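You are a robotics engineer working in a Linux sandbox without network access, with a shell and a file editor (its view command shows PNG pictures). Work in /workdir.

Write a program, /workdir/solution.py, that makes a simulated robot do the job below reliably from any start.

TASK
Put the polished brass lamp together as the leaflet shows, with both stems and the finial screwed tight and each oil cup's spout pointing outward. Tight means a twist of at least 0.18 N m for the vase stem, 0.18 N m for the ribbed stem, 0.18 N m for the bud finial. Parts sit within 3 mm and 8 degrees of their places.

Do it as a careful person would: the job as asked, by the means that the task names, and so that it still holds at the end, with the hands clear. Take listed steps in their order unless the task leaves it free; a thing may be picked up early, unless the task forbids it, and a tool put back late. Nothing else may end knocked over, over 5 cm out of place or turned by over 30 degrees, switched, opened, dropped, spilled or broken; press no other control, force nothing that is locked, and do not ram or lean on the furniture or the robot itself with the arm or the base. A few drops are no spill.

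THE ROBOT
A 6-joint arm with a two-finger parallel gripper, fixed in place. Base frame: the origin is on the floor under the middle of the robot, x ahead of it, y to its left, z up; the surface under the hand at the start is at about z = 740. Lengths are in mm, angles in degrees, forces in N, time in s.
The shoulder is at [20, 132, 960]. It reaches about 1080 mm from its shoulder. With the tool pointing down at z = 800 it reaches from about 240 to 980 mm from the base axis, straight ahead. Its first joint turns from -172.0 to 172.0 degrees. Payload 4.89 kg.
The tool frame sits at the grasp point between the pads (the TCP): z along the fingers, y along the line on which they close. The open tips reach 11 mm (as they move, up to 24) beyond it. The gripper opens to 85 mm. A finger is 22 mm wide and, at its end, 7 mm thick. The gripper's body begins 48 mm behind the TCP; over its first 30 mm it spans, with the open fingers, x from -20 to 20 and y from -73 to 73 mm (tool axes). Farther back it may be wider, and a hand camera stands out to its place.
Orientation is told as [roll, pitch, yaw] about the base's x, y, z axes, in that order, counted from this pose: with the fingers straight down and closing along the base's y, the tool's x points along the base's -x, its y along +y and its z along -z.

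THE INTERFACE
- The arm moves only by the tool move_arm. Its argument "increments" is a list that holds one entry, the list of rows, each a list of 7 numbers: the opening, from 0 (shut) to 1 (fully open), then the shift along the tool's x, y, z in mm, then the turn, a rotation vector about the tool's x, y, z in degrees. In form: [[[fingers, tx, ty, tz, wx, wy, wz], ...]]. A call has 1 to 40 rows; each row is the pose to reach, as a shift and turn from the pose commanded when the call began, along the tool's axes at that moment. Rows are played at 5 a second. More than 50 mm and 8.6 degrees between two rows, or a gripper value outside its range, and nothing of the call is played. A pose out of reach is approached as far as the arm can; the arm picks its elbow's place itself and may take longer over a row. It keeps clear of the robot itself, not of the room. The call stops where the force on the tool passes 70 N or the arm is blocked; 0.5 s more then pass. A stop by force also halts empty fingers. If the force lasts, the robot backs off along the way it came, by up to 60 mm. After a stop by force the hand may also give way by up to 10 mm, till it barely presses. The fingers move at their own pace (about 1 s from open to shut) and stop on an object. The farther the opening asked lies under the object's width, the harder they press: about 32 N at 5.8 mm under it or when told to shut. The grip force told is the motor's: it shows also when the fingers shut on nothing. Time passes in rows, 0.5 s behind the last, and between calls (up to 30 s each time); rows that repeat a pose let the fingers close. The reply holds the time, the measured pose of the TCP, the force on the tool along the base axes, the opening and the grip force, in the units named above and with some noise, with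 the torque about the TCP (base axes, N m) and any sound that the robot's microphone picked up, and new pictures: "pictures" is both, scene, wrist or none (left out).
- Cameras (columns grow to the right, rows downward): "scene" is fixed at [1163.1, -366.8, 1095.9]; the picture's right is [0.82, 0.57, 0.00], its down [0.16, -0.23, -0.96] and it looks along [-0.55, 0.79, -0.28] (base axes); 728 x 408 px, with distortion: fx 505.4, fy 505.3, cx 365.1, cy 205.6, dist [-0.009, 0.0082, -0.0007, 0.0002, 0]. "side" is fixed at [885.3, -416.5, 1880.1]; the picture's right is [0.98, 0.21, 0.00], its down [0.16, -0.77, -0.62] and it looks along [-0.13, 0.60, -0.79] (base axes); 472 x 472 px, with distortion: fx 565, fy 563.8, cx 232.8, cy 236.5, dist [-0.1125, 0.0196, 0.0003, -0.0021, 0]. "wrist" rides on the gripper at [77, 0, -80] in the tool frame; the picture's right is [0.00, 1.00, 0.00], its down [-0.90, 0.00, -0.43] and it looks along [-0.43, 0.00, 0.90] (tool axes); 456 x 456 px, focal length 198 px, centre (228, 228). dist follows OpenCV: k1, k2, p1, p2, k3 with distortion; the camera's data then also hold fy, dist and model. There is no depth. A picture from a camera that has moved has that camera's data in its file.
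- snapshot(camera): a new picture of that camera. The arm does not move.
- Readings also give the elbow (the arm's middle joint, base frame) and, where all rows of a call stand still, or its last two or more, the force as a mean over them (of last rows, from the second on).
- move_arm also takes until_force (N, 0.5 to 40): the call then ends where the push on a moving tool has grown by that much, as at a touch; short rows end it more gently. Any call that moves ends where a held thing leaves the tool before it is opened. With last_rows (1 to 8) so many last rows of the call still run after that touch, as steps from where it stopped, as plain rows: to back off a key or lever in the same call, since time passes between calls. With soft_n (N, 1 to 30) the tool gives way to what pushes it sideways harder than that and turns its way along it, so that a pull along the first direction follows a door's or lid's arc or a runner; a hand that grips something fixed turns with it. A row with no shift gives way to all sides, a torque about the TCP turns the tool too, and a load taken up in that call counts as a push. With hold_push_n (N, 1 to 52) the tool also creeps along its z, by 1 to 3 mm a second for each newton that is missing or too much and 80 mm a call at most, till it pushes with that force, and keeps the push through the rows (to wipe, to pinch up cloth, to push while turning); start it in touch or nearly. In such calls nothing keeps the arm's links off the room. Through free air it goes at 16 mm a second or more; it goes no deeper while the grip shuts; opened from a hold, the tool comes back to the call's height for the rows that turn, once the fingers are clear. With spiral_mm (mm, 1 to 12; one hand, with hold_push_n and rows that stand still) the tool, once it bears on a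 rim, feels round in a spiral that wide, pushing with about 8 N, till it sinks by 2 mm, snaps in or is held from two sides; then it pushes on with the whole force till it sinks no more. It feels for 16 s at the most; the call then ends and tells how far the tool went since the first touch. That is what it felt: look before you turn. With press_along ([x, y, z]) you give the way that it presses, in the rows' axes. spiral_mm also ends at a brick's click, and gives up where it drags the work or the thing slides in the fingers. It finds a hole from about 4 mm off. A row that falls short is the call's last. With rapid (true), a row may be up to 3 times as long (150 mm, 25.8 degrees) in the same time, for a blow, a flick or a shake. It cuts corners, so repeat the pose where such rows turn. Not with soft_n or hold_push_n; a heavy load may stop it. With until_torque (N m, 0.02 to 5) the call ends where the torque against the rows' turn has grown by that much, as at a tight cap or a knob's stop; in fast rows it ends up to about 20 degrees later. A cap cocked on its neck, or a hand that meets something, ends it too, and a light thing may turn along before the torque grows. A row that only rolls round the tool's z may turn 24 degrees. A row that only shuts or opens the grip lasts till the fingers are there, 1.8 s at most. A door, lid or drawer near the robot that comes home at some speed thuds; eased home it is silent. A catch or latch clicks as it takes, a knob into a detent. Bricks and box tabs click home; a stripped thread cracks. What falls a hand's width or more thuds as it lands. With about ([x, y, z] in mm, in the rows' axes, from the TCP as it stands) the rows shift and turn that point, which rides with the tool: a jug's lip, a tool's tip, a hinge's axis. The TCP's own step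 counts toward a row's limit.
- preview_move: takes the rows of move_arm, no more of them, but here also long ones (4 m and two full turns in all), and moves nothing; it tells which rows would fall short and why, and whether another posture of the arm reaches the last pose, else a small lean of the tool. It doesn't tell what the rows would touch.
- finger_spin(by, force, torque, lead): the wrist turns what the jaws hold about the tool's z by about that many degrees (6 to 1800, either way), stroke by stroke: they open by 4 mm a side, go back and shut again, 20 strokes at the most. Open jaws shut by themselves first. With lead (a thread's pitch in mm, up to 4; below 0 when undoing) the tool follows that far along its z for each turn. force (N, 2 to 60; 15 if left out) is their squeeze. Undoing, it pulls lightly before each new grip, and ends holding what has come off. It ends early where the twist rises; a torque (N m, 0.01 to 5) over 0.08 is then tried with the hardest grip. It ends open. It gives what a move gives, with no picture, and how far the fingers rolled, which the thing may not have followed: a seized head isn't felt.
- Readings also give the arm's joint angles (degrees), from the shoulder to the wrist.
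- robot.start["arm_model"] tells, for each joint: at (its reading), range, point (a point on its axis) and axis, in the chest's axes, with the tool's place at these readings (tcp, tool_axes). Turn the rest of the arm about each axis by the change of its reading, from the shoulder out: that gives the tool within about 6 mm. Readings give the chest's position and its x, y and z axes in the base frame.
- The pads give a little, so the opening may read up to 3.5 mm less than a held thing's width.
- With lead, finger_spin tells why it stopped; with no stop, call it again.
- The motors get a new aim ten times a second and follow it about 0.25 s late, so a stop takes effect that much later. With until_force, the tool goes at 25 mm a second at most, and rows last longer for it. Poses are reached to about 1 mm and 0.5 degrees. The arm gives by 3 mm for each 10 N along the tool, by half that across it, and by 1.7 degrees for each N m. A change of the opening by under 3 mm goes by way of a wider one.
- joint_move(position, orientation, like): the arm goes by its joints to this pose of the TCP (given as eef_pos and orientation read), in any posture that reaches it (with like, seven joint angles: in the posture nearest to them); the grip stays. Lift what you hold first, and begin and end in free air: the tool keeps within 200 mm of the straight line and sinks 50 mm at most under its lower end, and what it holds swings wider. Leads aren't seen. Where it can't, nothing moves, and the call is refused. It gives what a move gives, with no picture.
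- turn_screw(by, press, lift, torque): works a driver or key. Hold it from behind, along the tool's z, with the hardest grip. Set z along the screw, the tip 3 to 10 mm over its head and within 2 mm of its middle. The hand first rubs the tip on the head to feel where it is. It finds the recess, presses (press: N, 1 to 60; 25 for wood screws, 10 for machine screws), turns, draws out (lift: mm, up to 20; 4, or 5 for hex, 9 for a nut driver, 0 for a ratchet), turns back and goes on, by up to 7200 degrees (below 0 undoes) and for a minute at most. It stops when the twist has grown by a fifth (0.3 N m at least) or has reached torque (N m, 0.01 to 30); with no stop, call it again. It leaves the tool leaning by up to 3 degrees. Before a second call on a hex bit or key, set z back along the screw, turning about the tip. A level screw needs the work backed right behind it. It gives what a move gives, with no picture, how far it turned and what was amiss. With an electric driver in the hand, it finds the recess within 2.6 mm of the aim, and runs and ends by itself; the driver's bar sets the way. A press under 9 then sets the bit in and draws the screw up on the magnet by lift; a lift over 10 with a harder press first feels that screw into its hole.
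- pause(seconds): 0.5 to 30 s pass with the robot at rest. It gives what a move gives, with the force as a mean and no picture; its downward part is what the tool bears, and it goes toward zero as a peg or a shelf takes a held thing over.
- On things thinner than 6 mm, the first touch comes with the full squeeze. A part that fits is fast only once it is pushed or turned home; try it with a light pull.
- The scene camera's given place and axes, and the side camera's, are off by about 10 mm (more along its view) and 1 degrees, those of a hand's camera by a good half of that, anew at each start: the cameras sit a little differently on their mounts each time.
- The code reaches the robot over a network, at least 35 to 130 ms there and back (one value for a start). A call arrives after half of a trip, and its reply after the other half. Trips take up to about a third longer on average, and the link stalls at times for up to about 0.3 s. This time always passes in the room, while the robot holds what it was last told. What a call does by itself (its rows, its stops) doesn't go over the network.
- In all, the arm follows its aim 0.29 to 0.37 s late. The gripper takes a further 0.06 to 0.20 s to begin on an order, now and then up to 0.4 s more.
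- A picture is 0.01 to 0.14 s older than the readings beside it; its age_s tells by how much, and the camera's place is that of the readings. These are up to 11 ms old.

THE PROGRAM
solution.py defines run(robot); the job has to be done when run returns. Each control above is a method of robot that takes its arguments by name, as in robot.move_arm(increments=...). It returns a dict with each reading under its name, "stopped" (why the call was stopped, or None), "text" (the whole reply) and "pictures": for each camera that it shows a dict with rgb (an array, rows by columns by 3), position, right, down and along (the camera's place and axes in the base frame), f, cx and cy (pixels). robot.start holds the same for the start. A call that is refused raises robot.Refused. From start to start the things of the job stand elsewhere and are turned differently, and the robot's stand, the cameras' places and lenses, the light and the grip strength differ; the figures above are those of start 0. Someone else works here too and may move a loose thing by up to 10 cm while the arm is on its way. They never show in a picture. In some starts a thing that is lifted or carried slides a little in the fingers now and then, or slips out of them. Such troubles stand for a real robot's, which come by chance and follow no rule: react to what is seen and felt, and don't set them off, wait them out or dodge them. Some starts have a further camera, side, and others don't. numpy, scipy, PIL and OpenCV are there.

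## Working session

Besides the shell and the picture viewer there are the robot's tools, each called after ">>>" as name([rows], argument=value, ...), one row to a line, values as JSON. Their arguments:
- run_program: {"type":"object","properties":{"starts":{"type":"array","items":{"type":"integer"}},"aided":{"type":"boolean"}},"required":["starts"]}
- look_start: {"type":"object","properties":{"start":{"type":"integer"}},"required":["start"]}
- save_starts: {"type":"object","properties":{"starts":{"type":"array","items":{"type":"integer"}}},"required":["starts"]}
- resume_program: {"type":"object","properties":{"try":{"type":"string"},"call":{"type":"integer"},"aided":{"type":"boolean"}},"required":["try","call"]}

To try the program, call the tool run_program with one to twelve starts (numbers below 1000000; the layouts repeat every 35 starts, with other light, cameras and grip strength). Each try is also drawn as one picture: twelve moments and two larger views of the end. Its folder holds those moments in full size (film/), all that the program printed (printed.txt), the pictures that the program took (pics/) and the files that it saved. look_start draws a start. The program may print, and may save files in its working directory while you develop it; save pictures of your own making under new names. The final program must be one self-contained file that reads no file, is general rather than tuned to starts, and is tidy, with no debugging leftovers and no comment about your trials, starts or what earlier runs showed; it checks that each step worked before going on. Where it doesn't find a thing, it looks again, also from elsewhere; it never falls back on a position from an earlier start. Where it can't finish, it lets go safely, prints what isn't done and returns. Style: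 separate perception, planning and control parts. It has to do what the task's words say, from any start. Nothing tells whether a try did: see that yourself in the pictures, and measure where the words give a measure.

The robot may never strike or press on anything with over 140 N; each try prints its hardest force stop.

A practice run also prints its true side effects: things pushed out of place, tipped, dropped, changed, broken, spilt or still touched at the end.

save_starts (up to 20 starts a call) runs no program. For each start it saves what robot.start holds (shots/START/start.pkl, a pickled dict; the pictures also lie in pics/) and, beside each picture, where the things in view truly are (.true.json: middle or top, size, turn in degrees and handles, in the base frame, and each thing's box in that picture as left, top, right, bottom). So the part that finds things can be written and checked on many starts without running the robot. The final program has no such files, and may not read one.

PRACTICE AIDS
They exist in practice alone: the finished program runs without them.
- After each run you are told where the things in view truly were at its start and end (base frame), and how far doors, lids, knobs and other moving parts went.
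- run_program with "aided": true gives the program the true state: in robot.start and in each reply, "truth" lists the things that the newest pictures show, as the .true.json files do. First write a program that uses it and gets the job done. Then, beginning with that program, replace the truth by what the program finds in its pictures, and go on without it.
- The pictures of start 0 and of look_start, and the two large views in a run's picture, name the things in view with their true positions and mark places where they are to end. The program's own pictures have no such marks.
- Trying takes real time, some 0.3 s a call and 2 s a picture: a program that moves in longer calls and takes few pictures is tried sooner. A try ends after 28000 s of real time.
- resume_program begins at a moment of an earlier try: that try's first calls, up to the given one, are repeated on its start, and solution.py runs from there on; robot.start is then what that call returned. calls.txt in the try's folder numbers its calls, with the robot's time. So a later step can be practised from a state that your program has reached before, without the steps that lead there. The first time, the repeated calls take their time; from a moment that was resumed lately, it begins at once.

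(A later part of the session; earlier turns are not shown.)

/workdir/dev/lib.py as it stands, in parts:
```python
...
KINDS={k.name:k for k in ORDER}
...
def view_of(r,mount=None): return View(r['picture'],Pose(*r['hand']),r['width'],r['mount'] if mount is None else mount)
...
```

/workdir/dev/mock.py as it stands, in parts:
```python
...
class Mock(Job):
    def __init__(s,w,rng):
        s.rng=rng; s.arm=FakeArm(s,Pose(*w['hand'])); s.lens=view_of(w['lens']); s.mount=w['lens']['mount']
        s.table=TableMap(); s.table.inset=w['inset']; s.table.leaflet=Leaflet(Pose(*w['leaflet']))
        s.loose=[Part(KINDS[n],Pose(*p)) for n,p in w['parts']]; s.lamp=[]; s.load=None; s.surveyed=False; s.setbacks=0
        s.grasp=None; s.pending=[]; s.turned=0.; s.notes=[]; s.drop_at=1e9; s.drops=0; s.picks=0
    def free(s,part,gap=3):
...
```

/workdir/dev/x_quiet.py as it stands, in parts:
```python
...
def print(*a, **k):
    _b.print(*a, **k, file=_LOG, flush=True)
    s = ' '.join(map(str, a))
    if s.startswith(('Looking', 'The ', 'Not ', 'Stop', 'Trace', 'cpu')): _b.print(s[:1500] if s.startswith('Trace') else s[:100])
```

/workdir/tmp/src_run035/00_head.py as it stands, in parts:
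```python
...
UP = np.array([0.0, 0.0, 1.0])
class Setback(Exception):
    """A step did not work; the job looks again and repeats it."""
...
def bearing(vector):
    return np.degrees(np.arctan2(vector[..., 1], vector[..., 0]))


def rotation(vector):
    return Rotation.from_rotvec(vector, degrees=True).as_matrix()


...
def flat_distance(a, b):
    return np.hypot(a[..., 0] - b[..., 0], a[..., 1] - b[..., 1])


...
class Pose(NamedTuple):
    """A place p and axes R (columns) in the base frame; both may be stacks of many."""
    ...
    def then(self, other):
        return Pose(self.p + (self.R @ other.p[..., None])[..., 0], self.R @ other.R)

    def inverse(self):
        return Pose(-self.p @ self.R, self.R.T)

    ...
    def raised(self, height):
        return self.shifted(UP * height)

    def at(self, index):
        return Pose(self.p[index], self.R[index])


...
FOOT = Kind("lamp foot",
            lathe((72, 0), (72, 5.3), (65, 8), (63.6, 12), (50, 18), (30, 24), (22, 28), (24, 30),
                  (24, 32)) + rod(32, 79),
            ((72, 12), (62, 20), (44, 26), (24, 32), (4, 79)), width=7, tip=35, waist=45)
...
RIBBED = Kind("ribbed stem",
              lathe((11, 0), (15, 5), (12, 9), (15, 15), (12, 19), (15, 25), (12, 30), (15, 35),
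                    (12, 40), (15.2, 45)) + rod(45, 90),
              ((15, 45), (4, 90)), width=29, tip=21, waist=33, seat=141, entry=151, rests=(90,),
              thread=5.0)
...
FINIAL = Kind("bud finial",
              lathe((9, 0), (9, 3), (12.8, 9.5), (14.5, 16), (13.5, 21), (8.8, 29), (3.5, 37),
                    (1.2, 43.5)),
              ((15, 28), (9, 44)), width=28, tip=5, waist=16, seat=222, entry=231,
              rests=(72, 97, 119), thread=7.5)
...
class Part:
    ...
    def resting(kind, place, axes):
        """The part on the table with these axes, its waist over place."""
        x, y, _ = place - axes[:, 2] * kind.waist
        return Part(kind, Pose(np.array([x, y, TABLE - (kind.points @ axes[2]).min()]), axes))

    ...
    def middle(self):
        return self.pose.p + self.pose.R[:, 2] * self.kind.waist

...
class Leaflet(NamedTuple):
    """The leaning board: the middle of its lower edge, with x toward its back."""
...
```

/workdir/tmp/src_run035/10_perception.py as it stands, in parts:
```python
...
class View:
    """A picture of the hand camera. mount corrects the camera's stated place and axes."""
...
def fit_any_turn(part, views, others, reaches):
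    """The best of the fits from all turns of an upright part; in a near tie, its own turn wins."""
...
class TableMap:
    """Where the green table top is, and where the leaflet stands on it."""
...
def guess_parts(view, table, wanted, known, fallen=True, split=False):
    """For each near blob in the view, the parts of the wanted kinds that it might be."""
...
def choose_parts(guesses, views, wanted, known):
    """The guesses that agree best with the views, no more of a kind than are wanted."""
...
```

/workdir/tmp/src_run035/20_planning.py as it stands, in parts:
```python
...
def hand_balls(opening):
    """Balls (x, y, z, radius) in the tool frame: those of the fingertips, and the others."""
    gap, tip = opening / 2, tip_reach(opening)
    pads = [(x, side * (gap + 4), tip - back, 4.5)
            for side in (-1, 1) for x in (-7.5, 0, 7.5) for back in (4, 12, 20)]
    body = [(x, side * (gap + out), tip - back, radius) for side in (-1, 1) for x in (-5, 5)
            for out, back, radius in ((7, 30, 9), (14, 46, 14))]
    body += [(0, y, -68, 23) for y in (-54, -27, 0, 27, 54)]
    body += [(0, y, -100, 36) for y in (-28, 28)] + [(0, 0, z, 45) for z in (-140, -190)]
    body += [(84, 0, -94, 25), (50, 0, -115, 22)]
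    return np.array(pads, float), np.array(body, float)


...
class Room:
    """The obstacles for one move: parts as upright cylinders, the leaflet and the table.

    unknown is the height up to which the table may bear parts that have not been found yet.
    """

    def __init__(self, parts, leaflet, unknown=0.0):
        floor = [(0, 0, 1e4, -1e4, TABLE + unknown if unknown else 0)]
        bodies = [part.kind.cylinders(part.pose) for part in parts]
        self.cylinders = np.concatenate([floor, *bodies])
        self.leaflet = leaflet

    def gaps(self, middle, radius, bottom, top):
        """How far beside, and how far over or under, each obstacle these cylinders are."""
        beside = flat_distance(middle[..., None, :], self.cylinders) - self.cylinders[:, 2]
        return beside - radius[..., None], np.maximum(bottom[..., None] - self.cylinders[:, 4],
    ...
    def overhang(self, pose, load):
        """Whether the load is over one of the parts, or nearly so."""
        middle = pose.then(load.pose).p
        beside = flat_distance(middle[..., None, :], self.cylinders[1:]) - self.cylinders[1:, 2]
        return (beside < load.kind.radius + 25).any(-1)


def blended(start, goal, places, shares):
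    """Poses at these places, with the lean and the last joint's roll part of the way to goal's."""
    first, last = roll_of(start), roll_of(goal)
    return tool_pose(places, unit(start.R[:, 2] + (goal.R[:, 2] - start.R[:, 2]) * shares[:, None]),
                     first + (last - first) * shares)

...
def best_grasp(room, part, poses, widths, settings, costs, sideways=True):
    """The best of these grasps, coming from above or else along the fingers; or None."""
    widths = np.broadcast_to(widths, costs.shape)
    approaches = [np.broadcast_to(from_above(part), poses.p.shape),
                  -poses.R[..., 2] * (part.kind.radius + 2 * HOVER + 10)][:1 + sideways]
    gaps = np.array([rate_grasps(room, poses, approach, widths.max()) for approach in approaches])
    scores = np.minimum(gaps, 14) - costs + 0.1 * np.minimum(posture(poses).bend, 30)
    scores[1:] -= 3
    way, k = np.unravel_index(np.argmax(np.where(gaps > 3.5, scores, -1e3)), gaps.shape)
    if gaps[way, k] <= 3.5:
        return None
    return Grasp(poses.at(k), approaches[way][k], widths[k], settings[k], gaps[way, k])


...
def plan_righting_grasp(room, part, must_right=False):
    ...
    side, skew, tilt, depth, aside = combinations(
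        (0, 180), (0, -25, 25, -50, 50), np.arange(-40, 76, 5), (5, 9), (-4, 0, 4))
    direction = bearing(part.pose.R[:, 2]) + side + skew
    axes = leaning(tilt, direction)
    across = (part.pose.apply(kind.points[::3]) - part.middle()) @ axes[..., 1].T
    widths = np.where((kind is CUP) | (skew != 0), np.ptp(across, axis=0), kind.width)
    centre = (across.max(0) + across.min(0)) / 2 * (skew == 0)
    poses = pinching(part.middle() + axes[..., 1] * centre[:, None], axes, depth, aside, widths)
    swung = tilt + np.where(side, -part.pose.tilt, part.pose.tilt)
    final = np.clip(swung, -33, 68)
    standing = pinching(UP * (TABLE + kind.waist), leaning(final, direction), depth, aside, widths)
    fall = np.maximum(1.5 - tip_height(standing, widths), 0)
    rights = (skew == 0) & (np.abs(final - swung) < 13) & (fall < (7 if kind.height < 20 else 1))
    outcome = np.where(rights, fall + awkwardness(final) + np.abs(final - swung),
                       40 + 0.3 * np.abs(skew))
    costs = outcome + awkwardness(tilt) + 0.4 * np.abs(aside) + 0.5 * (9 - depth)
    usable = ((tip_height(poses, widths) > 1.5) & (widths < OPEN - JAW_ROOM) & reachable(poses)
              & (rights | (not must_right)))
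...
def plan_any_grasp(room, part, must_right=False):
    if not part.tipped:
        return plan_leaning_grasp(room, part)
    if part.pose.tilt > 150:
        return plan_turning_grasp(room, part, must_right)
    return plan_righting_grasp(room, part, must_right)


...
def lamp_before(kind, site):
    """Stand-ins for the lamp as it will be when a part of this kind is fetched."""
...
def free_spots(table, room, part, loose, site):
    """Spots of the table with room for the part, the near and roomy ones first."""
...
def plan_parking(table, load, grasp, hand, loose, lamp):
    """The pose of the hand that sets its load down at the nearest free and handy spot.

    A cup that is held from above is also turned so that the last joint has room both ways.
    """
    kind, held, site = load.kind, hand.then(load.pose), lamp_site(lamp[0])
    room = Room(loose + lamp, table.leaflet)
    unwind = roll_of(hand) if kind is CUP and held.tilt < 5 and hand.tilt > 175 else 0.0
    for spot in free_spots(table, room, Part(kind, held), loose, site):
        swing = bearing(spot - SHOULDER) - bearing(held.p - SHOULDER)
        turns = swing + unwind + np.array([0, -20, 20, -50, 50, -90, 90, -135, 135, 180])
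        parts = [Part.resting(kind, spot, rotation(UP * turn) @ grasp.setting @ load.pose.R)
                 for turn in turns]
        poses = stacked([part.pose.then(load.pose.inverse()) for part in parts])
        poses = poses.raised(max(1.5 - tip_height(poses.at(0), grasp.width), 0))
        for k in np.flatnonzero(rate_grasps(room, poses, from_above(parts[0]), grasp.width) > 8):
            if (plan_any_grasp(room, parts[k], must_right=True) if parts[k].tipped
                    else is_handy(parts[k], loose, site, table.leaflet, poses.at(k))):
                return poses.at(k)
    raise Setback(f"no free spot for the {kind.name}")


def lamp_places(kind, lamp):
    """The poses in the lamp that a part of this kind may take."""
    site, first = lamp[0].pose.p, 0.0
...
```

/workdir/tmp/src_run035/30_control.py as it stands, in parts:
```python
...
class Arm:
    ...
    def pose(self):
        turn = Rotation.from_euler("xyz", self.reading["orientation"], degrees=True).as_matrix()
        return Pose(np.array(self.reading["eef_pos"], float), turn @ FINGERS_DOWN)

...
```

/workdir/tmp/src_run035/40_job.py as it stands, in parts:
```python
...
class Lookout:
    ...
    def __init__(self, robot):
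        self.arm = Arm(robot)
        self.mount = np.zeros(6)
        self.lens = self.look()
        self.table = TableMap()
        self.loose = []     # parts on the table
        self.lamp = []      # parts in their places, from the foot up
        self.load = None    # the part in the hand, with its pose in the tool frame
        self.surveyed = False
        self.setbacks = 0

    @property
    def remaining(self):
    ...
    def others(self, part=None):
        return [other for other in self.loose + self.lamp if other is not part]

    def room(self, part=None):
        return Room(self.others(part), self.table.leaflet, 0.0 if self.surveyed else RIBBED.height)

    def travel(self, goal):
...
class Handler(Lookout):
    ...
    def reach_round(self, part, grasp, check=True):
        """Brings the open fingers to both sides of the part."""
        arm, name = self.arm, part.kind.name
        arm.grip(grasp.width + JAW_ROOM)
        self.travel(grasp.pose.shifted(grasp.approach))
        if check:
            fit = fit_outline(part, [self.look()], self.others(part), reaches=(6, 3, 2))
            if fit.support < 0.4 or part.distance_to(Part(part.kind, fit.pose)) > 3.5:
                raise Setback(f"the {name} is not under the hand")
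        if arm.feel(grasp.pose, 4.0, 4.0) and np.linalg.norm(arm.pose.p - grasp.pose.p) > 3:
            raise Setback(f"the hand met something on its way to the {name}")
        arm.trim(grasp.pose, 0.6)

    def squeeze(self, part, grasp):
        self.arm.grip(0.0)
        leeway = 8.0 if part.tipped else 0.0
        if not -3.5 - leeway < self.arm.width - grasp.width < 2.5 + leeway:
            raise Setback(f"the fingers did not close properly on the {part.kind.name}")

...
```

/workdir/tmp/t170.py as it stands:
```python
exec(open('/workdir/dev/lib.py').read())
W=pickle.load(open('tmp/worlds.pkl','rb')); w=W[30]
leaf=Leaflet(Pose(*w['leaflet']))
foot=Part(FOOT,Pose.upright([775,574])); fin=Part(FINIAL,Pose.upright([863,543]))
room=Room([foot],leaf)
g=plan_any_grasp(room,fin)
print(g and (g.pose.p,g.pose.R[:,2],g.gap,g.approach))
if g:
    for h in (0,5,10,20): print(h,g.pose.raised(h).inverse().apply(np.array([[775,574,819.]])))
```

View /workdir/tmp/ends039.png

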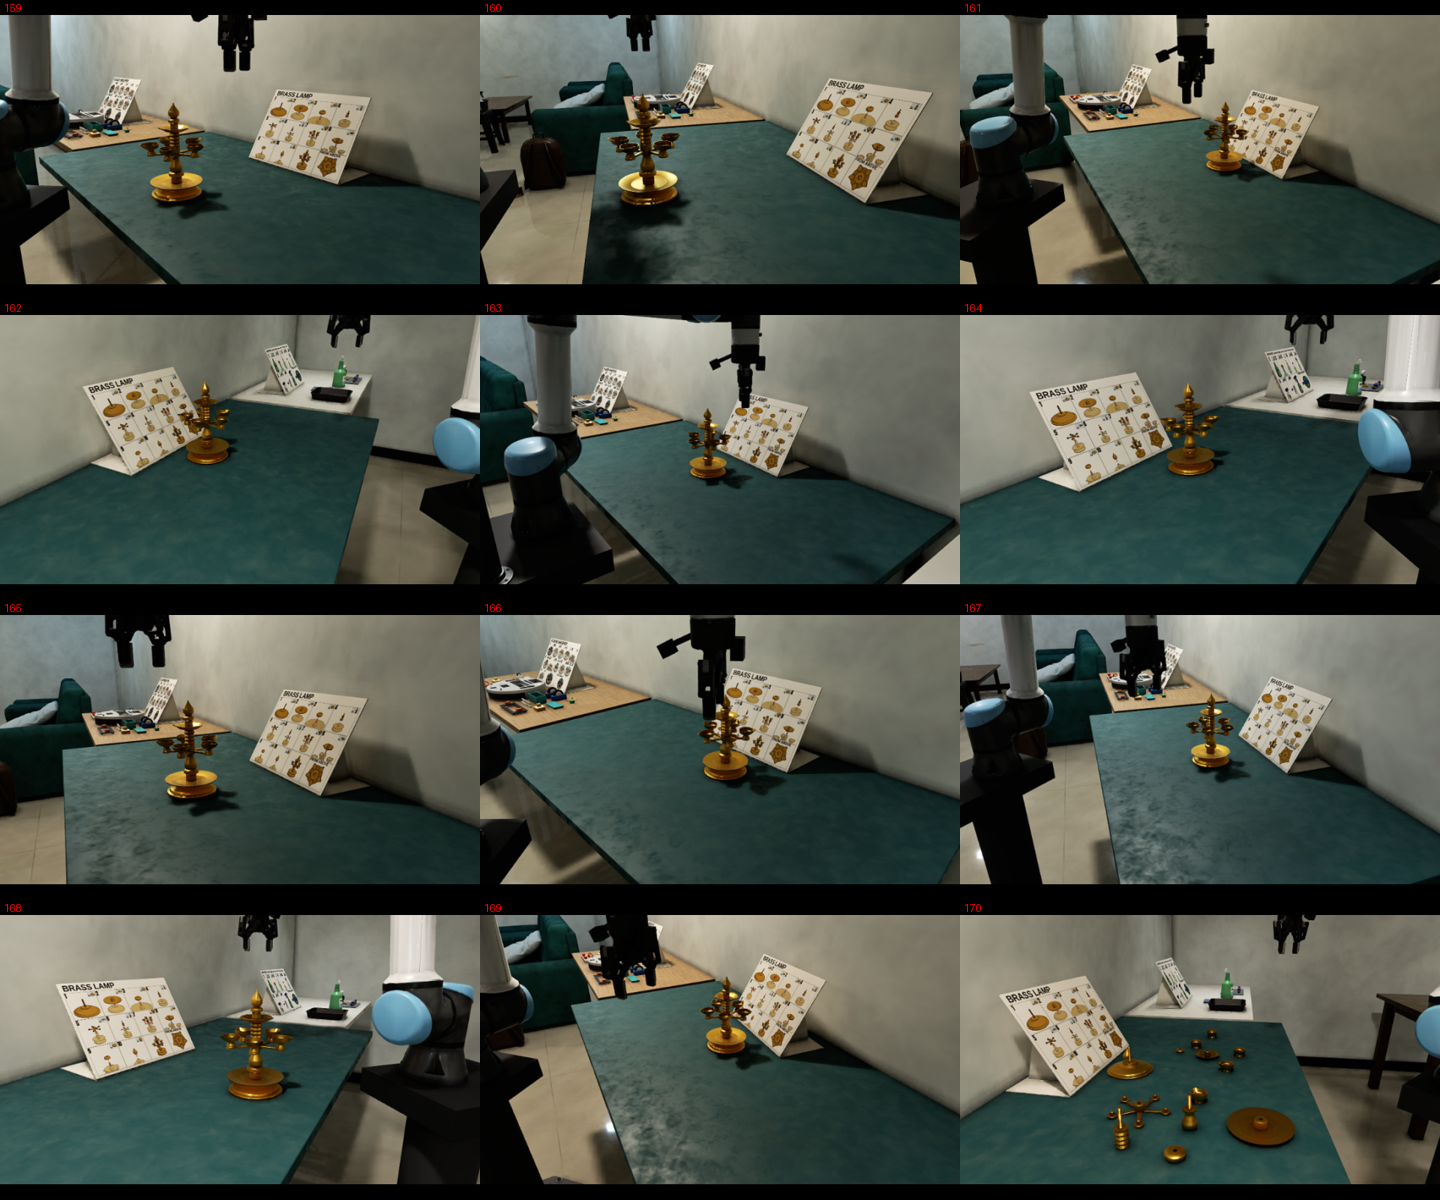

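```bash
cd /workdir && grep -n "" runs/039_start165/calls.txt | sed -n 380,445p | cut -c1-60 | paste - - - | head -30; ls runs/039_start165/pics | tail -40 | paste - - - -; cat > tmp/t165.py <<'E'
exec(open('/workdir/dev/lib.py').read())
import time
W=pickle.load(open('tmp/worlds.pkl','rb')); w=W[165%35]
table=TableMap(); table.inset=w['inset']; table.leaflet=Leaflet(Pose(*w['leaflet']))
parts=[Part(KINDS[n],Pose(*p)) for n,p in w['parts']]
foot=[p for p in parts if p.kind is FOOT][0]; print(foot.pose.p)
lamp=lamp_before(FINIAL,foot.pose.p)
rng=np.random.default_rng(0)
for tilt in (72,97,119):
  for yaw in range(0,360,45):
    fin=Part.resting(FINIAL,np.array([730,305,750.]),rotation(UP*yaw)@rotation([0,tilt,0]))
    room=Room(lamp,table.leaflet)
    g=plan_any_grasp(room,fin)
    if g is None: print(tilt,yaw,'none'); continue
    load=Part(FINIAL,g.pose.inverse().then(fin.pose))
    t=time.time()
    try:
        p=plan_parking(table,load,g,g.pose.raised(12),[],lamp); r=(p.p,round(float(p.then(load.pose).tilt)),round(180-float(p.tilt)))
    except Setback as e: r=e
    print(tilt,yaw,'grasp tilt',round(180-float(g.pose.tilt)),'gap',round(g.gap,1),r,round(time.time()-t,1))
E
python tmp/t165.py
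```

```text
380:380 1056.3 s move_arm	381:381 1057.6 s move_arm	382:382 1060.0 s move_arm
383:383 1063.8 s move_arm	384:384 1066.3 s move_arm	385:385 1066.3 s snapshot
386:386 1068.6 s move_arm	387:387 1068.6 s snapshot	388:388 1070.8 s move_arm
389:389 1070.9 s snapshot	390:390 1073.2 s move_arm	391:391 1073.3 s snapshot
392:392 1075.5 s move_arm	393:393 1075.6 s snapshot	394:394 1081.2 s move_arm
395:395 1081.3 s snapshot	396:396 1083.5 s move_arm	397:397 1083.6 s snapshot
398:398 1087.8 s move_arm	399:399 1087.9 s snapshot	400:400 1091.4 s move_arm
401:401 1091.5 s snapshot	402:402 1093.2 s move_arm	403:403 1093.2 s snapshot
404:404 1098.3 s move_arm	405:405 1098.3 s snapshot	406:406 1102.2 s move_arm
407:407 1106.5 s move_arm	408:408 1106.6 s snapshot	409:409 1110.2 s move_arm
410:410 1111.5 s move_arm	411:411 1113.2 s move_arm	412:412 1114.9 s move_arm
413:413 1116.4 s move_arm	414:414 1120.2 s move_arm	415:415 1121.9 s move_arm
416:416 1123.8 s move_arm	417:417 1125.4 s move_arm	418:418 1127.5 s move_arm
419:419 1127.6 s snapshot	420:420 1129.6 s move_arm	421:421 1129.6 s snapshot
422:422 1131.8 s move_arm	423:423 1131.8 s snapshot	424:424 1135.8 s move_arm
425:425 1135.9 s snapshot	426:426 1138.6 s move_arm	427:427 1142.6 s move_arm
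428:428 1142.7 s snapshot	429:429 1145.7 s move_arm	430:430 1147.0 s move_arm
431:431 1148.3 s move_arm	432:432 1150.0 s move_arm	433:433 1151.7 s move_arm
434:434 1166.9 s move_arm	435:435 1168.2 s move_arm	436:436 1169.5 s move_arm
437:437 1170.7 s move_arm	438:438 1172.0 s move_arm	439:439 1174.1 s move_arm
440:440 1178.7 s move_arm	441:441 1181.2 s move_arm	442:442 1181.3 s snapshot
443:443 1183.5 s move_arm	444:444 1183.5 s snapshot	445:445 1185.7 s move_arm
495_wrist.json	495_wrist.png	497_wrist.json	497_wrist.png
499_wrist.json	499_wrist.png	501_wrist.json	501_wrist.png
503_wrist.json	503_wrist.png	505_wrist.json	505_wrist.png
507_wrist.json	507_wrist.png	510_wrist.json	510_wrist.png
512_wrist.json	512_wrist.png	514_wrist.json	514_wrist.png
517_wrist.json	517_wrist.png	527_wrist.json	527_wrist.png
530_wrist.json	530_wrist.png	553_wrist.json	553_wrist.png
555_wrist.json	555_wrist.png	557_wrist.json	557_wrist.png
559_wrist.json	559_wrist.png	561_wrist.json	561_wrist.png
563_wrist.json	563_wrist.png	565_wrist.json	565_wrist.png
[501. 488. 740.]
72 0 grasp tilt 15 gap 31.6 (array([716.81, 290.48, 764.16]), 0, 57) 0.1
72 45 grasp tilt 20 gap 30.6 (array([716.69, 291.62, 765.22]), 0, 52) 0.0
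72 90 grasp tilt 20 gap 30.6 (array([725.18, 288.2 , 765.22]), 0, 52) 0.0
72 135 grasp tilt 20 gap 30.6 (array([758.36, 291.67, 765.22]), 0, 52) 0.0
72 180 grasp tilt 20 gap 30.6 (array([757.51, 290.89, 765.22]), 0, 52) 0.0
72 225 grasp tilt 20 gap 30.6 (array([748.9 , 336.75, 765.22]), 0, 52) 0.0
72 270 grasp tilt 20 gap 30.6 (array([724.9 , 336.8 , 765.22]), 0, 52) 0.0
72 315 grasp tilt 20 gap 30.6 (array([725.94, 336.76, 765.22]), 0, 52) 0.0
97 0 grasp tilt 15 gap 31.8 (array([728.88, 299.95, 768.86]), 97, 15) 0.0
97 45 grasp tilt 35 gap 30.2 (array([713.2 , 288.1 , 764.91]), 0, 62) 0.0
97 90 grasp tilt 40 gap 27.9 (array([725.26, 284.09, 766.33]), 0, 57) 0.0
97 135 grasp tilt 30 gap 25.3 (array([762.39, 287.69, 763.41]), 0, 67) 0.0
97 180 grasp tilt 40 gap 27.9 (array([760.13, 287.72, 766.33]), 0, 57) 0.0
97 225 grasp tilt 40 gap 27.9 (array([748.52, 340.85, 766.33]), 0, 57) 0.0
97 270 grasp tilt 75 gap 15.4 (array([724.93, 334.32, 768.39]), 0, 22) 0.0
97 315 grasp tilt 40 gap 27.9 (array([726.28, 340.86, 766.33]), 0, 57) 0.0
119 0 grasp tilt 15 gap 31.8 (array([728.63, 298.63, 768.85]), 119, 15) 0.0
119 45 grasp tilt 15 gap 31.8 (array([727.73, 302.75, 768.85]), 119, 15) 0.0
119 90 grasp tilt 40 gap 27.9 (array([725.25, 282.41, 764.53]), 11, 68) 0.0
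119 135 grasp tilt 15 gap 31.8 (array([748.36, 303.51, 768.85]), 119, 15) 0.0
119 180 grasp tilt 40 gap 27.9 (array([761.18, 286.42, 764.53]), 11, 68) 0.0
119 225 grasp tilt 40 gap 27.9 (array([748.35, 342.52, 764.53]), 11, 68) 0.0
119 270 grasp tilt 40 gap 27.9 (array([724.82, 342.59, 764.53]), 11, 68) 0.0
119 315 grasp tilt 40 gap 27.9 (array([725.17, 307.41, 764.53]), 11, 68) 0.0
```

```bash
cd /workdir && cat src/10_perception.py
```

```text
# ======================================================================================
# Perception
# ======================================================================================

def disc(radius):
    return cv2.getStructuringElement(cv2.MORPH_ELLIPSE, (2 * radius + 1, 2 * radius + 1))


def grown(mask, radius):
    return cv2.dilate(mask.astype(np.uint8), disc(radius)) > 0


def sample(image, pixels):
    pixels = pixels.astype(np.float32)
    return cv2.remap(image, pixels[..., 0], pixels[..., 1], cv2.INTER_LINEAR,
                     borderMode=cv2.BORDER_REPLICATE)


class View:
    """A picture of the hand camera. mount corrects the camera's stated place and axes."""

    def __init__(self, picture, hand, opening, mount):
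        self.hand, self.opening = hand, opening
        left, _, right = np.linalg.svd(np.array([picture[k] for k in ("right", "down", "along")]).T)
        self.stated = Pose(np.array(picture["position"], float), left @ right)
        self.focal = picture["f"]
        self.centre = np.array([picture["cx"], picture["cy"]]) - 0.5
        self.image = picture["rgb"].astype(np.float32)
        self.size = np.array(self.image.shape[1::-1])
        red, green, blue = np.moveaxis(cv2.GaussianBlur(self.image, (0, 0), 0.6), -1, 0)
        self.yellow = (red + green - 2 * blue) / (red + green + 2 * blue + 16)
        self.brass = np.maximum(np.clip((self.yellow - 0.12) / 0.3, 0, 1),
                                np.clip((red - 190) / 40, 0, 1))
        self.cloth = ((green - red) / (green + red + 20) > 0.06) & (self.yellow < 0.12)
        self.set_mount(mount)

    def set_mount(self, mount):
        self.camera = self.stated.then(Pose(mount[:3], rotation(mount[3:])))
        hand = self.silhouette([self.hand.apply(piece) for piece in hand_pieces(self.opening)])
        self.blind = grown(hand, 3 if mount.any() else 16)

    def depth(self, points):
        return (points - self.camera.p) @ self.camera.R[:, 2]

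    def project(self, points):
        local = (points - self.camera.p) @ self.camera.R
        return local[..., :2] / np.maximum(local[..., 2:], 5.0) * self.focal + self.centre

    def on_level(self, pixels, z):
        """Where the rays through these pixels meet the level z (far away if they don't)."""
        rays = np.concatenate([(pixels - self.centre) / self.focal,
                               np.ones_like(pixels[..., :1])], -1) @ self.camera.R.T
        return self.camera.p + rays * (z - self.camera.p[2]) / np.minimum(rays[..., 2:], -1e-2)

    def lookup(self, mask, pixels, border=0):
        """The mask's values at these pixels, False outside the picture."""
        inside = ((pixels > border) & (pixels < self.size - 1 - border)).all(-1)
        index = np.where(inside[..., None], np.round(pixels), 0).astype(int)
        return inside & mask[index[..., 1], index[..., 0]]

    def scale(self, point):
        """Millimetres per pixel at that point."""
        return max(self.depth(point), 5.0) / self.focal

    def slant(self, point):
        """The angle from the vertical under which that point is seen."""
        return np.degrees(np.arccos(unit(self.camera.p - point)[2]))

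    def silhouette(self, pieces, zoom=1):
        mask = np.zeros(self.size[::-1] * zoom, np.uint8)
        for piece in pieces:
            hull = cv2.convexHull(np.clip(self.project(piece), -4e3, 4e3).astype(np.float32))
            cv2.fillConvexPoly(mask, np.round(hull * zoom * 16).astype(np.int32), 1, shift=4)
        return mask > 0

    def cover(self, parts, margin):
        """The pixels that these parts take up."""
        return grown(self.silhouette([piece for part in parts if self.depth(part.pose.p) > 20
                                      for piece in part.pieces()]), margin)

    def outline(self, pieces):
        """Points on the rim of the pieces' silhouette, and its outward normals in the picture."""
        points, normals = [], []
        for piece in pieces:
            pixels = self.project(piece)
            start = cv2.convexHull(pixels.astype(np.float32), returnPoints=False)[:, 0]
            end = np.roll(start, -1)
            side = pixels[end] - pixels[start]
            length = np.hypot(*side.T) + 1e-9
            run = np.r_[0, np.cumsum(length)]
            marks = np.arange(0.75, min(run[-1], 3000), 1.5)
            k = np.searchsorted(run, marks) - 1
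            share = ((marks - run[k]) / length[k])[:, None]
            points.append(piece[start[k]] * (1 - share) + piece[end[k]] * share)
            normals.append(np.c_[side[k, 1], -side[k, 0]] / length[k, None])
        points, normals = np.concatenate(points), np.concatenate(normals)
        beyond = np.round((self.project(points) + 0.55 * normals) * 3).astype(int)
        inside = ((beyond >= 0) & (beyond < self.size * 3)).all(1)
        inside[inside] = ~self.silhouette(pieces, 3)[beyond[inside, 1], beyond[inside, 0]]
        return points[inside], normals[inside]

    def edge_offsets(self, pixels, normals, reach):
        """How far along each normal brass ends, in pixels, and whether such an edge was found."""
        steps = np.arange(-reach - 3, reach + 3.01, 0.25)
        probes = pixels[:, None] + normals[:, None] * steps[:, None]
        rows = np.arange(len(pixels))[:, None]
        total = np.cumsum(sample(self.brass, probes), 1)
        drop = (2 * total[:, 12:-12] - total[:, :-24] - total[:, 24:]) / 12
        coarse = np.argmax(drop - 0.1 * np.abs(steps[12:-12]) / reach, 1)[:, None]
        colours = sample(self.image, probes)
        slope = np.pad(np.linalg.norm(colours[:, 4:] - colours[:, :-4], axis=2), ((0, 0), (2, 2)))
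        near = np.arange(-7, 6)
        peak = np.argmax(slope[rows, coarse + 12 + near] * np.exp(-((near + 1) / 6.8) ** 2), 1)
        around = coarse + 12 + near[peak][:, None] + np.arange(-4, 5)
        weight = slope[rows, around]
        weight = np.maximum(weight - 0.5 * weight.max(1, keepdims=True), 0) + 1e-9
        return (weight * steps[around]).sum(1) / weight.sum(1), drop[rows, coarse][:, 0] > 0.45


def edge_terms(view, pieces, hidden, pivot, reach):
    """Offsets between the model's outline and the picture's edges, and their gradients.

    The gradients are for a shift (mm) and a turn (degrees) of the model about the pivot,
    and for the same of the camera on its mount. Also gives the count of points tried.
    """
    points, normals = view.outline(pieces)
    pixels = view.project(points)
    clear = view.lookup(~hidden, pixels, 4) & view.lookup(~hidden, pixels + 3 * normals)
    if not clear.any():
        return np.zeros(0), np.zeros((0, 12)), 0
    points, normals, pixels = points[clear], normals[clear], pixels[clear]
    offsets, found = view.edge_offsets(pixels, normals, reach)
    local = (points - view.camera.p) @ view.camera.R
    slope = np.c_[normals, -(normals * local[:, :2]).sum(1) / local[:, 2]]
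    slope *= view.focal / local[:, 2:]
    shift = slope @ view.camera.R.T
    gradient = np.c_[shift, np.radians(np.cross(points - pivot, shift)),
                     -slope, -np.radians(np.cross(local, slope))]
    return offsets[found], gradient[found], len(points)


class Fit(NamedTuple):
    pose: Pose
    support: float   # the share of the visible outline that lies on an edge
    count: int       # the points of the outline that were visible
    mount: np.ndarray


def freedom_of(part):
    """As columns, the expected spread of the shifts and turns that are open to the part."""
    if not part.tipped:
        return np.diag([30, 30, 0, 0, 0, 40 if part.kind.period else 0])
    axis = part.pose.R[:, 2]
    roll, pitch = (40 if part.kind.period else 0) * axis, 6 * heading(bearing(axis) + 90)
    turns = np.array([40 * UP, roll, pitch])
    return np.block([[np.diag([30, 30, 0]), np.zeros((3, 3))], [np.zeros((3, 3)), turns.T]])


def fit_outline(part, views, others=(), reaches=(10, 5, 3, 2, 2), mount=None):
    """Moves the part's model until its outline lies on the edges in the views.

    With a mount given, that is fitted too.
    """
    freedom = freedom_of(part)
    basis = np.zeros((12, freedom.shape[1] + 6))
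    basis[:6, :-6] = freedom
    if mount is not None:
        basis[6:, -6:] = np.diag([6, 6, 6, 0.7, 0.7, 0.7])
    hidden = [view.blind | view.cover(others, 2) for view in views]
    pose, moved = part.pose, np.zeros(basis.shape[1])
    for reach in (*reaches, None):
        model = Part(part.kind, pose)
        terms = [edge_terms(view, model.pieces(), mask, model.middle(), reach or 2)
                 for view, mask in zip(views, hidden)]
        if reach is None:
            count = sum(term[2] for term in terms)
            close = sum(np.sum(np.abs(term[0]) < max(1.4, 1.2 / view.scale(model.middle())))
                        for term, view in zip(terms, views))
            return Fit(pose, close / max(count, 1), count, mount)
        offsets = np.concatenate([term[0] for term in terms])
        gradient = np.concatenate([term[1] for term in terms]) @ basis
        weighted = gradient / (1 + (offsets[:, None] / max(0.5, reach / 2.5)) ** 2)
        step = np.linalg.solve(weighted.T @ gradient + np.eye(len(moved)),
                               weighted.T @ offsets - moved)
        moved += step
        change = basis @ step
        turn = rotation(change[3:6])
        pose = Pose(model.middle() + change[:3] + turn @ (pose.p - model.middle()), turn @ pose.R)
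        if part.tipped:
            pose = Part.resting(part.kind, Part(part.kind, pose).middle(), pose.R).pose
        if mount is not None:
            mount = mount + change[6:]
            for view in views:
                view.set_mount(mount)


def fit_any_turn(part, views, others, reaches):
    """The best of the fits from all turns of an upright part; in a near tie, its own turn wins."""
    period = 0.0 if part.tipped else part.kind.period
    turns = np.arange(0.0, period, 30.0 if period == 360 else 18.0) if period else [0.0]
    fits = [fit_outline(part.turned(turn), views, others, reaches) for turn in turns]
    scores = np.array([fit.support * fit.count / (fit.count + 10) for fit in fits])
    return fits[0] if scores[0] > scores.max() - 0.04 else fits[np.argmax(scores)]


class TableMap:
    """Where the green table top is, and where the leaflet stands on it."""
    CELL, SPAN = 5.0, 1400.0

    def __init__(self):
        axis = np.arange(-self.SPAN, self.SPAN + 1, self.CELL)
        self.cells = np.stack([*np.meshgrid(axis, axis), np.full((len(axis),) * 2, TABLE)], -1)
        self.cloth = np.zeros(self.cells.shape[:2], bool)
        self.inset = np.zeros(self.cells.shape[:2], np.float32)
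        self.leaflet = None

    def add(self, view):
        near = (view.depth(self.cells) > 50) & (flat_distance(self.cells, view.camera.p) < 900)
        cloth = (view.cloth & ~view.blind).astype(np.uint8)
        cloth = cv2.morphologyEx(cloth, cv2.MORPH_OPEN, disc(2)) > 0
        self.cloth |= near & view.lookup(cloth, view.project(self.cells))

    def top(self):
        """The largest stretch of cloth."""
        labels, _ = ndimage.label(self.cloth)
        return self.cloth & (labels == np.argmax(np.bincount(labels[self.cloth], minlength=2)))

    def finish(self):
        top = self.top()
        if top.sum() * self.CELL ** 2 < 1e5:
            raise Setback("the table was not seen")
        area = np.zeros(top.shape, np.uint8)
        cv2.fillConvexPoly(area, cv2.convexHull(cv2.findNonZero(top.astype(np.uint8))), 1)
        self.inset = cv2.distanceTransform(area, cv2.DIST_L2, 5) * self.CELL
        self.leaflet = self.find_leaflet(top.astype(np.float32))

    def find_leaflet(self, top):
        """The leaflet's lower edge is a straight notch of its width in the cloth."""
        half, middle = int(Leaflet.HALF_WIDTH / self.CELL), (len(top) - 1) / 2
        notch = np.zeros((2 * half + 21, 17), np.float32)
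        notch[10:-10, 4:8] = 1 / notch[10:-10, 4:8].size
        notch[10:-10, 9:] = -2 / notch[10:-10, 9:].size
        notch[:8, 9:14] = notch[-8:, 9:14] = 0.5 / 40
        best, outward = (0.0, None), bearing(self.cells[top > 0].mean(0))
        for yaw in outward + np.arange(-70, 70.1, 1.5):
            turn = cv2.getRotationMatrix2D((middle, middle), yaw, 1)
            turned = cv2.warpAffine(top, turn, top.shape)
            _, score, _, (column, row) = cv2.minMaxLoc(cv2.filter2D(turned, -1, notch))
            if score > best[0]:
                best = score, Pose.upright(rotation(UP * yaw) @ self.cells[row, column], yaw)
        if best[0] < 1.25:
            raise Setback("the leaflet was not found")
        return Leaflet(best[1])

    def edge_distance(self, points):
        """How far inside the table's edge these points are."""
        index = np.clip(np.round((points[..., :2] + self.SPAN) / self.CELL), 0, len(self.inset) - 1)
        return self.inset[index[..., 1].astype(int), index[..., 0].astype(int)]

    def backdrop(self, view):
        """The pixels whose rays end on the open table."""
        pixels = np.stack(np.meshgrid(*map(np.arange, view.size)), -1).astype(float)
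        ground = view.on_level(pixels, TABLE)
        return ((self.edge_distance(ground) > 10) & (flat_distance(ground, view.camera.p) < 700)
                & ~view.silhouette([self.leaflet.corners(10)]))


class Blob(NamedTuple):
    view: View
    mask: np.ndarray
    usable: np.ndarray  # the pixels in which a new part could show
    place: np.ndarray
    whole: bool


def centroid(mask):
    moments = cv2.moments(mask.view(np.uint8), True)
    return np.array([moments["m10"], moments["m01"]]) / max(moments["m00"], 1)


def halves(mask):
    """The mask cut in two across its longest extent, in case it shows two parts that touch."""
    pixels = np.argwhere(mask)
    offsets = pixels - pixels.mean(0)
    first = np.zeros_like(mask)
    first[tuple(pixels[offsets @ np.linalg.eigh(offsets.T @ offsets)[1][:, 1] > 0].T)] = True
    return first, mask & ~first


def find_blobs(view, table, known, margin=5, split=False):
    """Patches of brass on the table that the known parts do not explain."""
    usable = table.backdrop(view) & ~view.blind & ~view.cover(known, margin)
    edge = ~ndimage.binary_erosion(usable, iterations=2)
    labels, _ = ndimage.label((view.brass > 0.5) & usable, np.ones((3, 3)))
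    blobs = []
    for label in np.flatnonzero(np.bincount(labels.ravel())[1:] >= 25) + 1:
        patch = ndimage.binary_fill_holes(labels == label)
        for mask in (patch, *(halves(patch) if split else ())):
            place = view.on_level(centroid(mask), TABLE + 14)
            area = mask.sum() * view.scale(place) ** 2
            if area > 200 and np.percentile(view.yellow[mask], 90) > 0.36:
                blobs.append(Blob(view, mask, usable & (mask | ~patch), place,
                                  (mask & edge).sum() < 0.03 * mask.sum()))
    return blobs


def overlap(first, second):
    return np.count_nonzero(first & second) / max(np.count_nonzero(first | second), 1)


def centred_on(part, blob):
    """The part slid over the table until what shows of it has the blob's centroid."""
    for _ in range(1 if blob.whole else 3):
        shape = blob.view.silhouette(part.pieces()) & (blob.whole | blob.usable)
        if shape.any():
            centroids = np.array([centroid(blob.mask), centroid(shape)])
            wanted, found = blob.view.on_level(centroids, part.middle()[2])
            part = Part(part.kind, part.pose.shifted(wanted - found))
    return part


def attitudes(kind, tilt):
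    """A spread of the axes that a part can have when it rests with this tilt."""
    directions = np.arange(0.0, 360.0, 20.0) if tilt % 180 else [0.0]
    count = 1 if not kind.period else 6 if tilt % 180 else 12
    rolls = np.arange(count) * kind.period / count
    return [rotation(UP * direction) @ rotation([0, tilt, 0]) @ rotation(UP * roll)
            for direction in directions for roll in rolls]


def match_blob(kind, blob, tilt=0):
    """The pose in which a part of this kind and tilt best fills the blob, or None if it can't."""
    def shape(part):
        return blob.view.silhouette(part.pieces()) & blob.usable

    choices = attitudes(kind, tilt)
    part = centred_on(Part.resting(kind, blob.place, choices[0]), blob)
    if not 0.5 < shape(part).sum() / blob.mask.sum() < 2.0:
        return None
    parts = [centred_on(Part.resting(kind, part.middle(), axes), blob) for axes in choices]
    fillings = [overlap(shape(part), blob.mask) for part in parts]
    return parts[np.argmax(fillings)] if max(fillings) > (0.6 if tilt else 0.45) else None


def agreement(part, views, others=()):
    """How well the part's silhouette matches the brass around it, over all views that show it."""
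    scores, weights, middle = [], [], part.middle()
    for view in views:
        if view.depth(middle) < 40 or not view.lookup(~view.blind, view.project(middle), 5):
            continue
        scale = view.scale(middle)
        shape = view.silhouette(part.pieces())
        window = grown(shape, int(np.clip(8 / scale, 3, 14))) & ~view.blind & ~view.cover(others, 1)
        if (shape & window).sum() > 0.4 * shape.sum():
            scores.append(overlap(shape & window, (view.brass > 0.5) & window))
            weights.append(1 / scale)
    return np.average(scores, weights=weights) if scores else 0.0


def guess_parts(view, table, wanted, known, fallen=True, split=False):
    """For each near blob in the view, the parts of the wanted kinds that it might be."""
    guesses = [match_blob(kind, blob, tilt) for blob in find_blobs(view, table, known, split=split)
               if view.scale(blob.place) < 1.8 for kind in dict.fromkeys(wanted)
               for tilt in (0, *(kind.rests if fallen else ()))]
    return [Part(part.kind, fit_outline(part, [view], known, reaches=(4, 2, 2)).pose)
            for part in guesses if part is not None]


def choose_parts(guesses, views, wanted, known):
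    """The guesses that agree best with the views, no more of a kind than are wanted."""
    parts, wanted = [], list(wanted)
    scores = [agreement(part, views, known) - 0.03 * part.tipped for part in guesses]
    for k in np.argsort(scores)[::-1]:
        part = guesses[k]
        apart = all(part.distance_to(other) > 0.6 * (part.kind.radius + other.kind.radius)
                    for other in parts)
        if scores[k] > 0.6 and apart and part.kind in wanted:
            wanted.remove(part.kind)
            parts.append(part)
    return parts


def fit_mount(place, views):
    """The correction of the camera's mount, from views of the foot or the drip plate at place."""
    fits = []
    for kind in (FOOT, PLATE):
        for view in views:
            view.set_mount(np.zeros(6))
        fits.append(fit_outline(Part(kind, Pose.upright(place)), views, mount=np.zeros(6),
                                reaches=(24, 16, 10, 6, 3, 2, 2, 2)))
    best = max(fits, key=lambda fit: fit.support)
    if best.support < 0.7:
        raise Setback("the hand camera could not be calibrated")
    return best
```

```bash
cd /workdir && ls runs/039_start165/pics/*.json | sed 's/.*\///' | awk -F_ '$1>430 && $1<520{printf $1" "}'; cat runs/039_start165/pics/476_wrist.json; echo; cat runs/039_start165/pics/000_wrist.json; sed -n 1,3p runs/039_start165/calls.txt
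```

```text
432 434 436 438 440 442 444 447 449 451 453 456 467 469 471 473 476 491 493 495 497 499 501 503 505 507 510 512 514 517 {"position": [648.3, 237.7, 870.1], "right": [-0.6453, 0.7639, 0.0023], "down": [0.5814, 0.4892, 0.65], "along": [0.4955, 0.4208, -0.7598], "f": 198.5, "cx": 228.0, "cy": 228.0, "age_s": 0.029}
{"position": [6.9, 599.1, 1107.2], "right": [-0.0001, 1.0, 0.0004], "down": [0.9024, -0.0, 0.431], "along": [0.431, 0.0004, -0.9024], "f": 198.5, "cx": 228.0, "cy": 228.0, "age_s": 0.046}1 0.1 s snapshot
2 2.0 s move_arm
3 2.0 s snapshot
```

```bash
cd /workdir && cat > tmp/t165b.py <<'E'
exec(open('/workdir/dev/lib.py').read())
import json,time
from PIL import Image
W=pickle.load(open('tmp/worlds.pkl','rb')); w=W[165%35]
table=TableMap(); table.inset=w['inset']; table.leaflet=Leaflet(Pose(*w['leaflet']))
lens=view_of(w['lens']); mounted=lens.hand.inverse().then(lens.stated)
def v(n):
    j=json.load(open(f'runs/039_start165/pics/{n}_wrist.json')); j['rgb']=np.array(Image.open(f'runs/039_start165/pics/{n}_wrist.png').convert('RGB'))
    t=View(j,lens.hand,85.,np.zeros(6)); return View(j,t.stated.then(mounted.inverse()),85.,np.full(6,1e-6))
lamp=lamp_before(FINIAL,np.array([501.,488,740]))
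for ns in ((451,453),(471,473),(469,471),(467,469)):
    vs=[v(n) for n in ns]
    gs=[g for x in vs for g in guess_parts(x,table,[FINIAL],lamp)]
    f=choose_parts(gs,vs,[FINIAL],lamp)
    if not f: print(ns,'none'); continue
    fit=fit_any_turn(f[0],vs,lamp,(10,5,3,2,2)); fin=Part(FINIAL,fit.pose)
    print(ns,fin.middle(),fin.pose.tilt,bearing(fin.pose.R[:,2]),fit.support)
    g=plan_any_grasp(Room(lamp,table.leaflet),fin); print('  grasp',g.pose.p,180-g.pose.tilt,g.width,g.gap,'setting',180-Pose(0,g.setting).tilt)
    load=Part(FINIAL,g.pose.inverse().then(fin.pose)); t=time.time()
    try:
        p=plan_parking(table,load,g,g.pose.raised(12),[],lamp); r=(p.p,round(float(p.then(load.pose).tilt)),round(180-float(p.tilt)))
    except Setback as e: r=e
    print('  ',r,time.time()-t)
for n in (456,476): x=v(n); print(n,x.hand.p,180-x.hand.tilt,bearing(x.hand.R[:,2]))
E
python tmp/t165b.py
```

```text
(451, 453) [731.53 295.96 756.  ] 0.0 0.0 0.7176470588235294
  grasp [731.53 295.96 768.98] 0.0 28 33.43752337069907 setting 0.0
   (array([725.  , 300.  , 768.98]), 0, 0) 0.029514074325561523
(471, 473) [724.56 299.66 754.06] 74.57494593630662 -148.4576701755485 0.5463917525773195
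  grasp [720.19 296.98 768.14] 19.99999999999997 28.0 30.4390260272977 setting 54.57494593630662
   (array([751.99, 312.04, 764.68]), 0, 55) 0.029451847076416016
(469, 471) [725.76 300.11 754.09] 76.28153526313675 -123.50517387220715 0.6454767726161369
  grasp [722.93 295.84 768.16] 19.99999999999997 28.0 30.460613898523775 setting 56.28153526313676
   (array([727.67, 337.17, 764.31]), 0, 56) 0.028764724731445312
(467, 469) [725.68 300.04 754.07] 75.99353512738601 -123.2552960253766 0.6642512077294686
  grasp [722.87 295.75 768.14] 19.99999999999997 28.0 30.443154622592147 setting 55.99353512738601
   (array([727.61, 337.14, 764.38]), 0, 56) 0.029371023178100586
456 [728.41 295.8  822.67] 0.052147635301281525 -179.1519940355703
476 [721.57 299.41 812.96] 15.085984484674128 40.76761443268023
```

```bash
cd /workdir && python - <<'E'
import re
p='src/20_planning.py'; s=open(p).read()
def rep(a,b):
    global s
    assert s.count(a)==1,(s.count(a),a); s=s.replace(a,b)
rep("""    body += [(84, 0, -94, 25), (50, 0, -115, 22)]
""","""    body += [(84, 0, -94, 25), (50, 0, -115, 22)]                       # the camera
    body += [(-43, y, z, 16) for y in (-9, 9) for z in (-91, -109)]     # the box across from it
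""")
rep("""    unknown is the height up to which the table may bear parts that have not been found yet.
    \"\"\"

    def __init__(self, parts, leaflet, unknown=0.0):""","""    unknown is the height up to which the table may bear parts that have not been found yet.
    misses are the poses of the hand in grasps that have failed.
    \"\"\"

    def __init__(self, parts, leaflet, unknown=0.0, misses=()):""")
rep("""        self.leaflet = leaflet

    def gaps(""","""        self.leaflet, self.misses = leaflet, misses

    def gaps(""")
rep("""        return (beside < load.kind.radius + 25).any(-1)
""","""        return (beside < load.kind.radius + 25).any(-1)

    def failures(self, poses):
        \"\"\"How often a grasp within 25 mm and 20 degrees of each of these has failed.\"\"\"
        alike = 1 + 2 * np.cos(np.radians(20))
        return sum((flat_distance(poses.p, miss.p) < 25) & ((poses.R * miss.R).sum((1, 2)) > alike)
                   for miss in self.misses)
""")
rep("""    scores[1:] -= 3
""","""    scores -= 15 * room.failures(poses)
    scores[1:] -= 3
""")
rep("""    swung = tilt + np.where(side, -part.pose.tilt, part.pose.tilt)
""","""    swung = tilt + np.where(side, -1, 1) * min(part.pose.tilt, max(kind.rests))
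""")
rep("""    \"\"\"The pose of the hand that sets its load down at the nearest free and handy spot.

""","""    \"\"\"The pose of the hand that sets its load down at the nearest free spot, a handy one if any.

""")
rep("""    for spot in free_spots(table, room, Part(kind, held), loose, site):
""","""    makeshift = None
    for spot in free_spots(table, room, Part(kind, held), loose, site):
""")
rep("""                return poses.at(k)
    raise Setback(f"no free spot for the {kind.name}")
""","""                return poses.at(k)
            makeshift = makeshift or poses.at(k)
    if makeshift is None:
        raise Setback(f"no free spot for the {kind.name}")
    return makeshift
""")
open(p,'w').write(s)
p='src/40_job.py'; s=open(p).read()
rep("""        self.surveyed = False
        self.setbacks = 0

    @property""","""        self.misses = []    # the poses of the hand in grasps that have failed
        self.surveyed = False
        self.setbacks = 0

    @property""")
rep("""        return Room(self.others(part), self.table.leaflet, 0.0 if self.surveyed else RIBBED.height)
""","""        unknown = 0.0 if self.surveyed else RIBBED.height
        return Room(self.others(part), self.table.leaflet, unknown, self.misses)
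""")
rep("""            raise Setback(f"the hand met something on its way to the {name}")
""","""            self.misses.append(grasp.pose)
            raise Setback(f"the hand met something on its way to the {name}")
""")
rep("""            raise Setback(f"the fingers did not close properly""","""            self.misses.append(grasp.pose)
            raise Setback(f"the fingers did not close properly""")
open(p,'w').write(s)
p='dev/mock.py'; s=open(p).read()
rep("s.grasp=None; s.pending","s.misses=[]; s.grasp=None; s.pending")
open(p,'w').write(s)
E
python tmp/t170.py; python tmp/t165.py; nproc
```

```text
(array([857.56, 544.16, 771.29]), array([ 0.33, -0.07, -0.94]), np.float64(9.688319281467964), array([ 0. ,  0. , 52.5]))
0 [[-65.4  -12.03 -74.57]]
5 [[-67.11 -12.03 -69.87]]
10 [[-68.82 -12.03 -65.17]]
20 [[-72.24 -12.03 -55.78]]
[501. 488. 740.]
72 0 grasp tilt 15 gap 31.6 (array([716.81, 290.48, 764.16]), 0, 57) 0.0
72 45 grasp tilt 20 gap 30.6 (array([716.69, 291.62, 765.22]), 0, 52) 0.0
72 90 grasp tilt 20 gap 30.6 (array([725.18, 288.2 , 765.22]), 0, 52) 0.0
72 135 grasp tilt 20 gap 30.6 (array([758.36, 291.67, 765.22]), 0, 52) 0.0
72 180 grasp tilt 20 gap 30.6 (array([757.51, 290.89, 765.22]), 0, 52) 0.0
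72 225 grasp tilt 20 gap 30.6 (array([748.9 , 336.75, 765.22]), 0, 52) 0.0
72 270 grasp tilt 20 gap 30.6 (array([724.9 , 336.8 , 765.22]), 0, 52) 0.0
72 315 grasp tilt 20 gap 30.6 (array([725.94, 336.76, 765.22]), 0, 52) 0.0
97 0 grasp tilt 15 gap 31.8 (array([728.88, 299.95, 768.86]), 97, 15) 0.0
97 45 grasp tilt 35 gap 30.2 (array([713.2 , 288.1 , 764.91]), 0, 62) 0.0
97 90 grasp tilt 40 gap 27.9 (array([725.26, 284.09, 766.33]), 0, 57) 0.0
97 135 grasp tilt 30 gap 25.3 (array([762.39, 287.69, 763.41]), 0, 67) 0.0
97 180 grasp tilt 40 gap 27.9 (array([760.13, 287.72, 766.33]), 0, 57) 0.0
97 225 grasp tilt 40 gap 27.9 (array([748.52, 340.85, 766.33]), 0, 57) 0.0
97 270 grasp tilt 40 gap 27.9 (array([724.87, 340.91, 766.33]), 0, 57) 0.0
97 315 grasp tilt 40 gap 27.9 (array([726.28, 340.86, 766.33]), 0, 57) 0.0
119 0 grasp tilt 15 gap 31.8 (array([728.63, 298.63, 768.85]), 119, 15) 0.0
119 45 grasp tilt 15 gap 31.8 (array([727.73, 302.75, 768.85]), 119, 15) 0.0
119 90 grasp tilt 40 gap 27.9 (array([725.25, 282.41, 764.53]), 11, 68) 0.0
119 135 grasp tilt 15 gap 31.8 (array([748.36, 303.51, 768.85]), 119, 15) 0.0
119 180 grasp tilt 40 gap 27.9 (array([761.18, 286.42, 764.53]), 11, 68) 0.0
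119 225 grasp tilt 40 gap 27.9 (array([748.35, 342.52, 764.53]), 11, 68) 0.0
119 270 grasp tilt 40 gap 27.9 (array([724.82, 342.59, 764.53]), 11, 68) 0.0
119 315 grasp tilt 40 gap 27.9 (array([725.17, 307.41, 764.53]), 11, 68) 0.0
2
```

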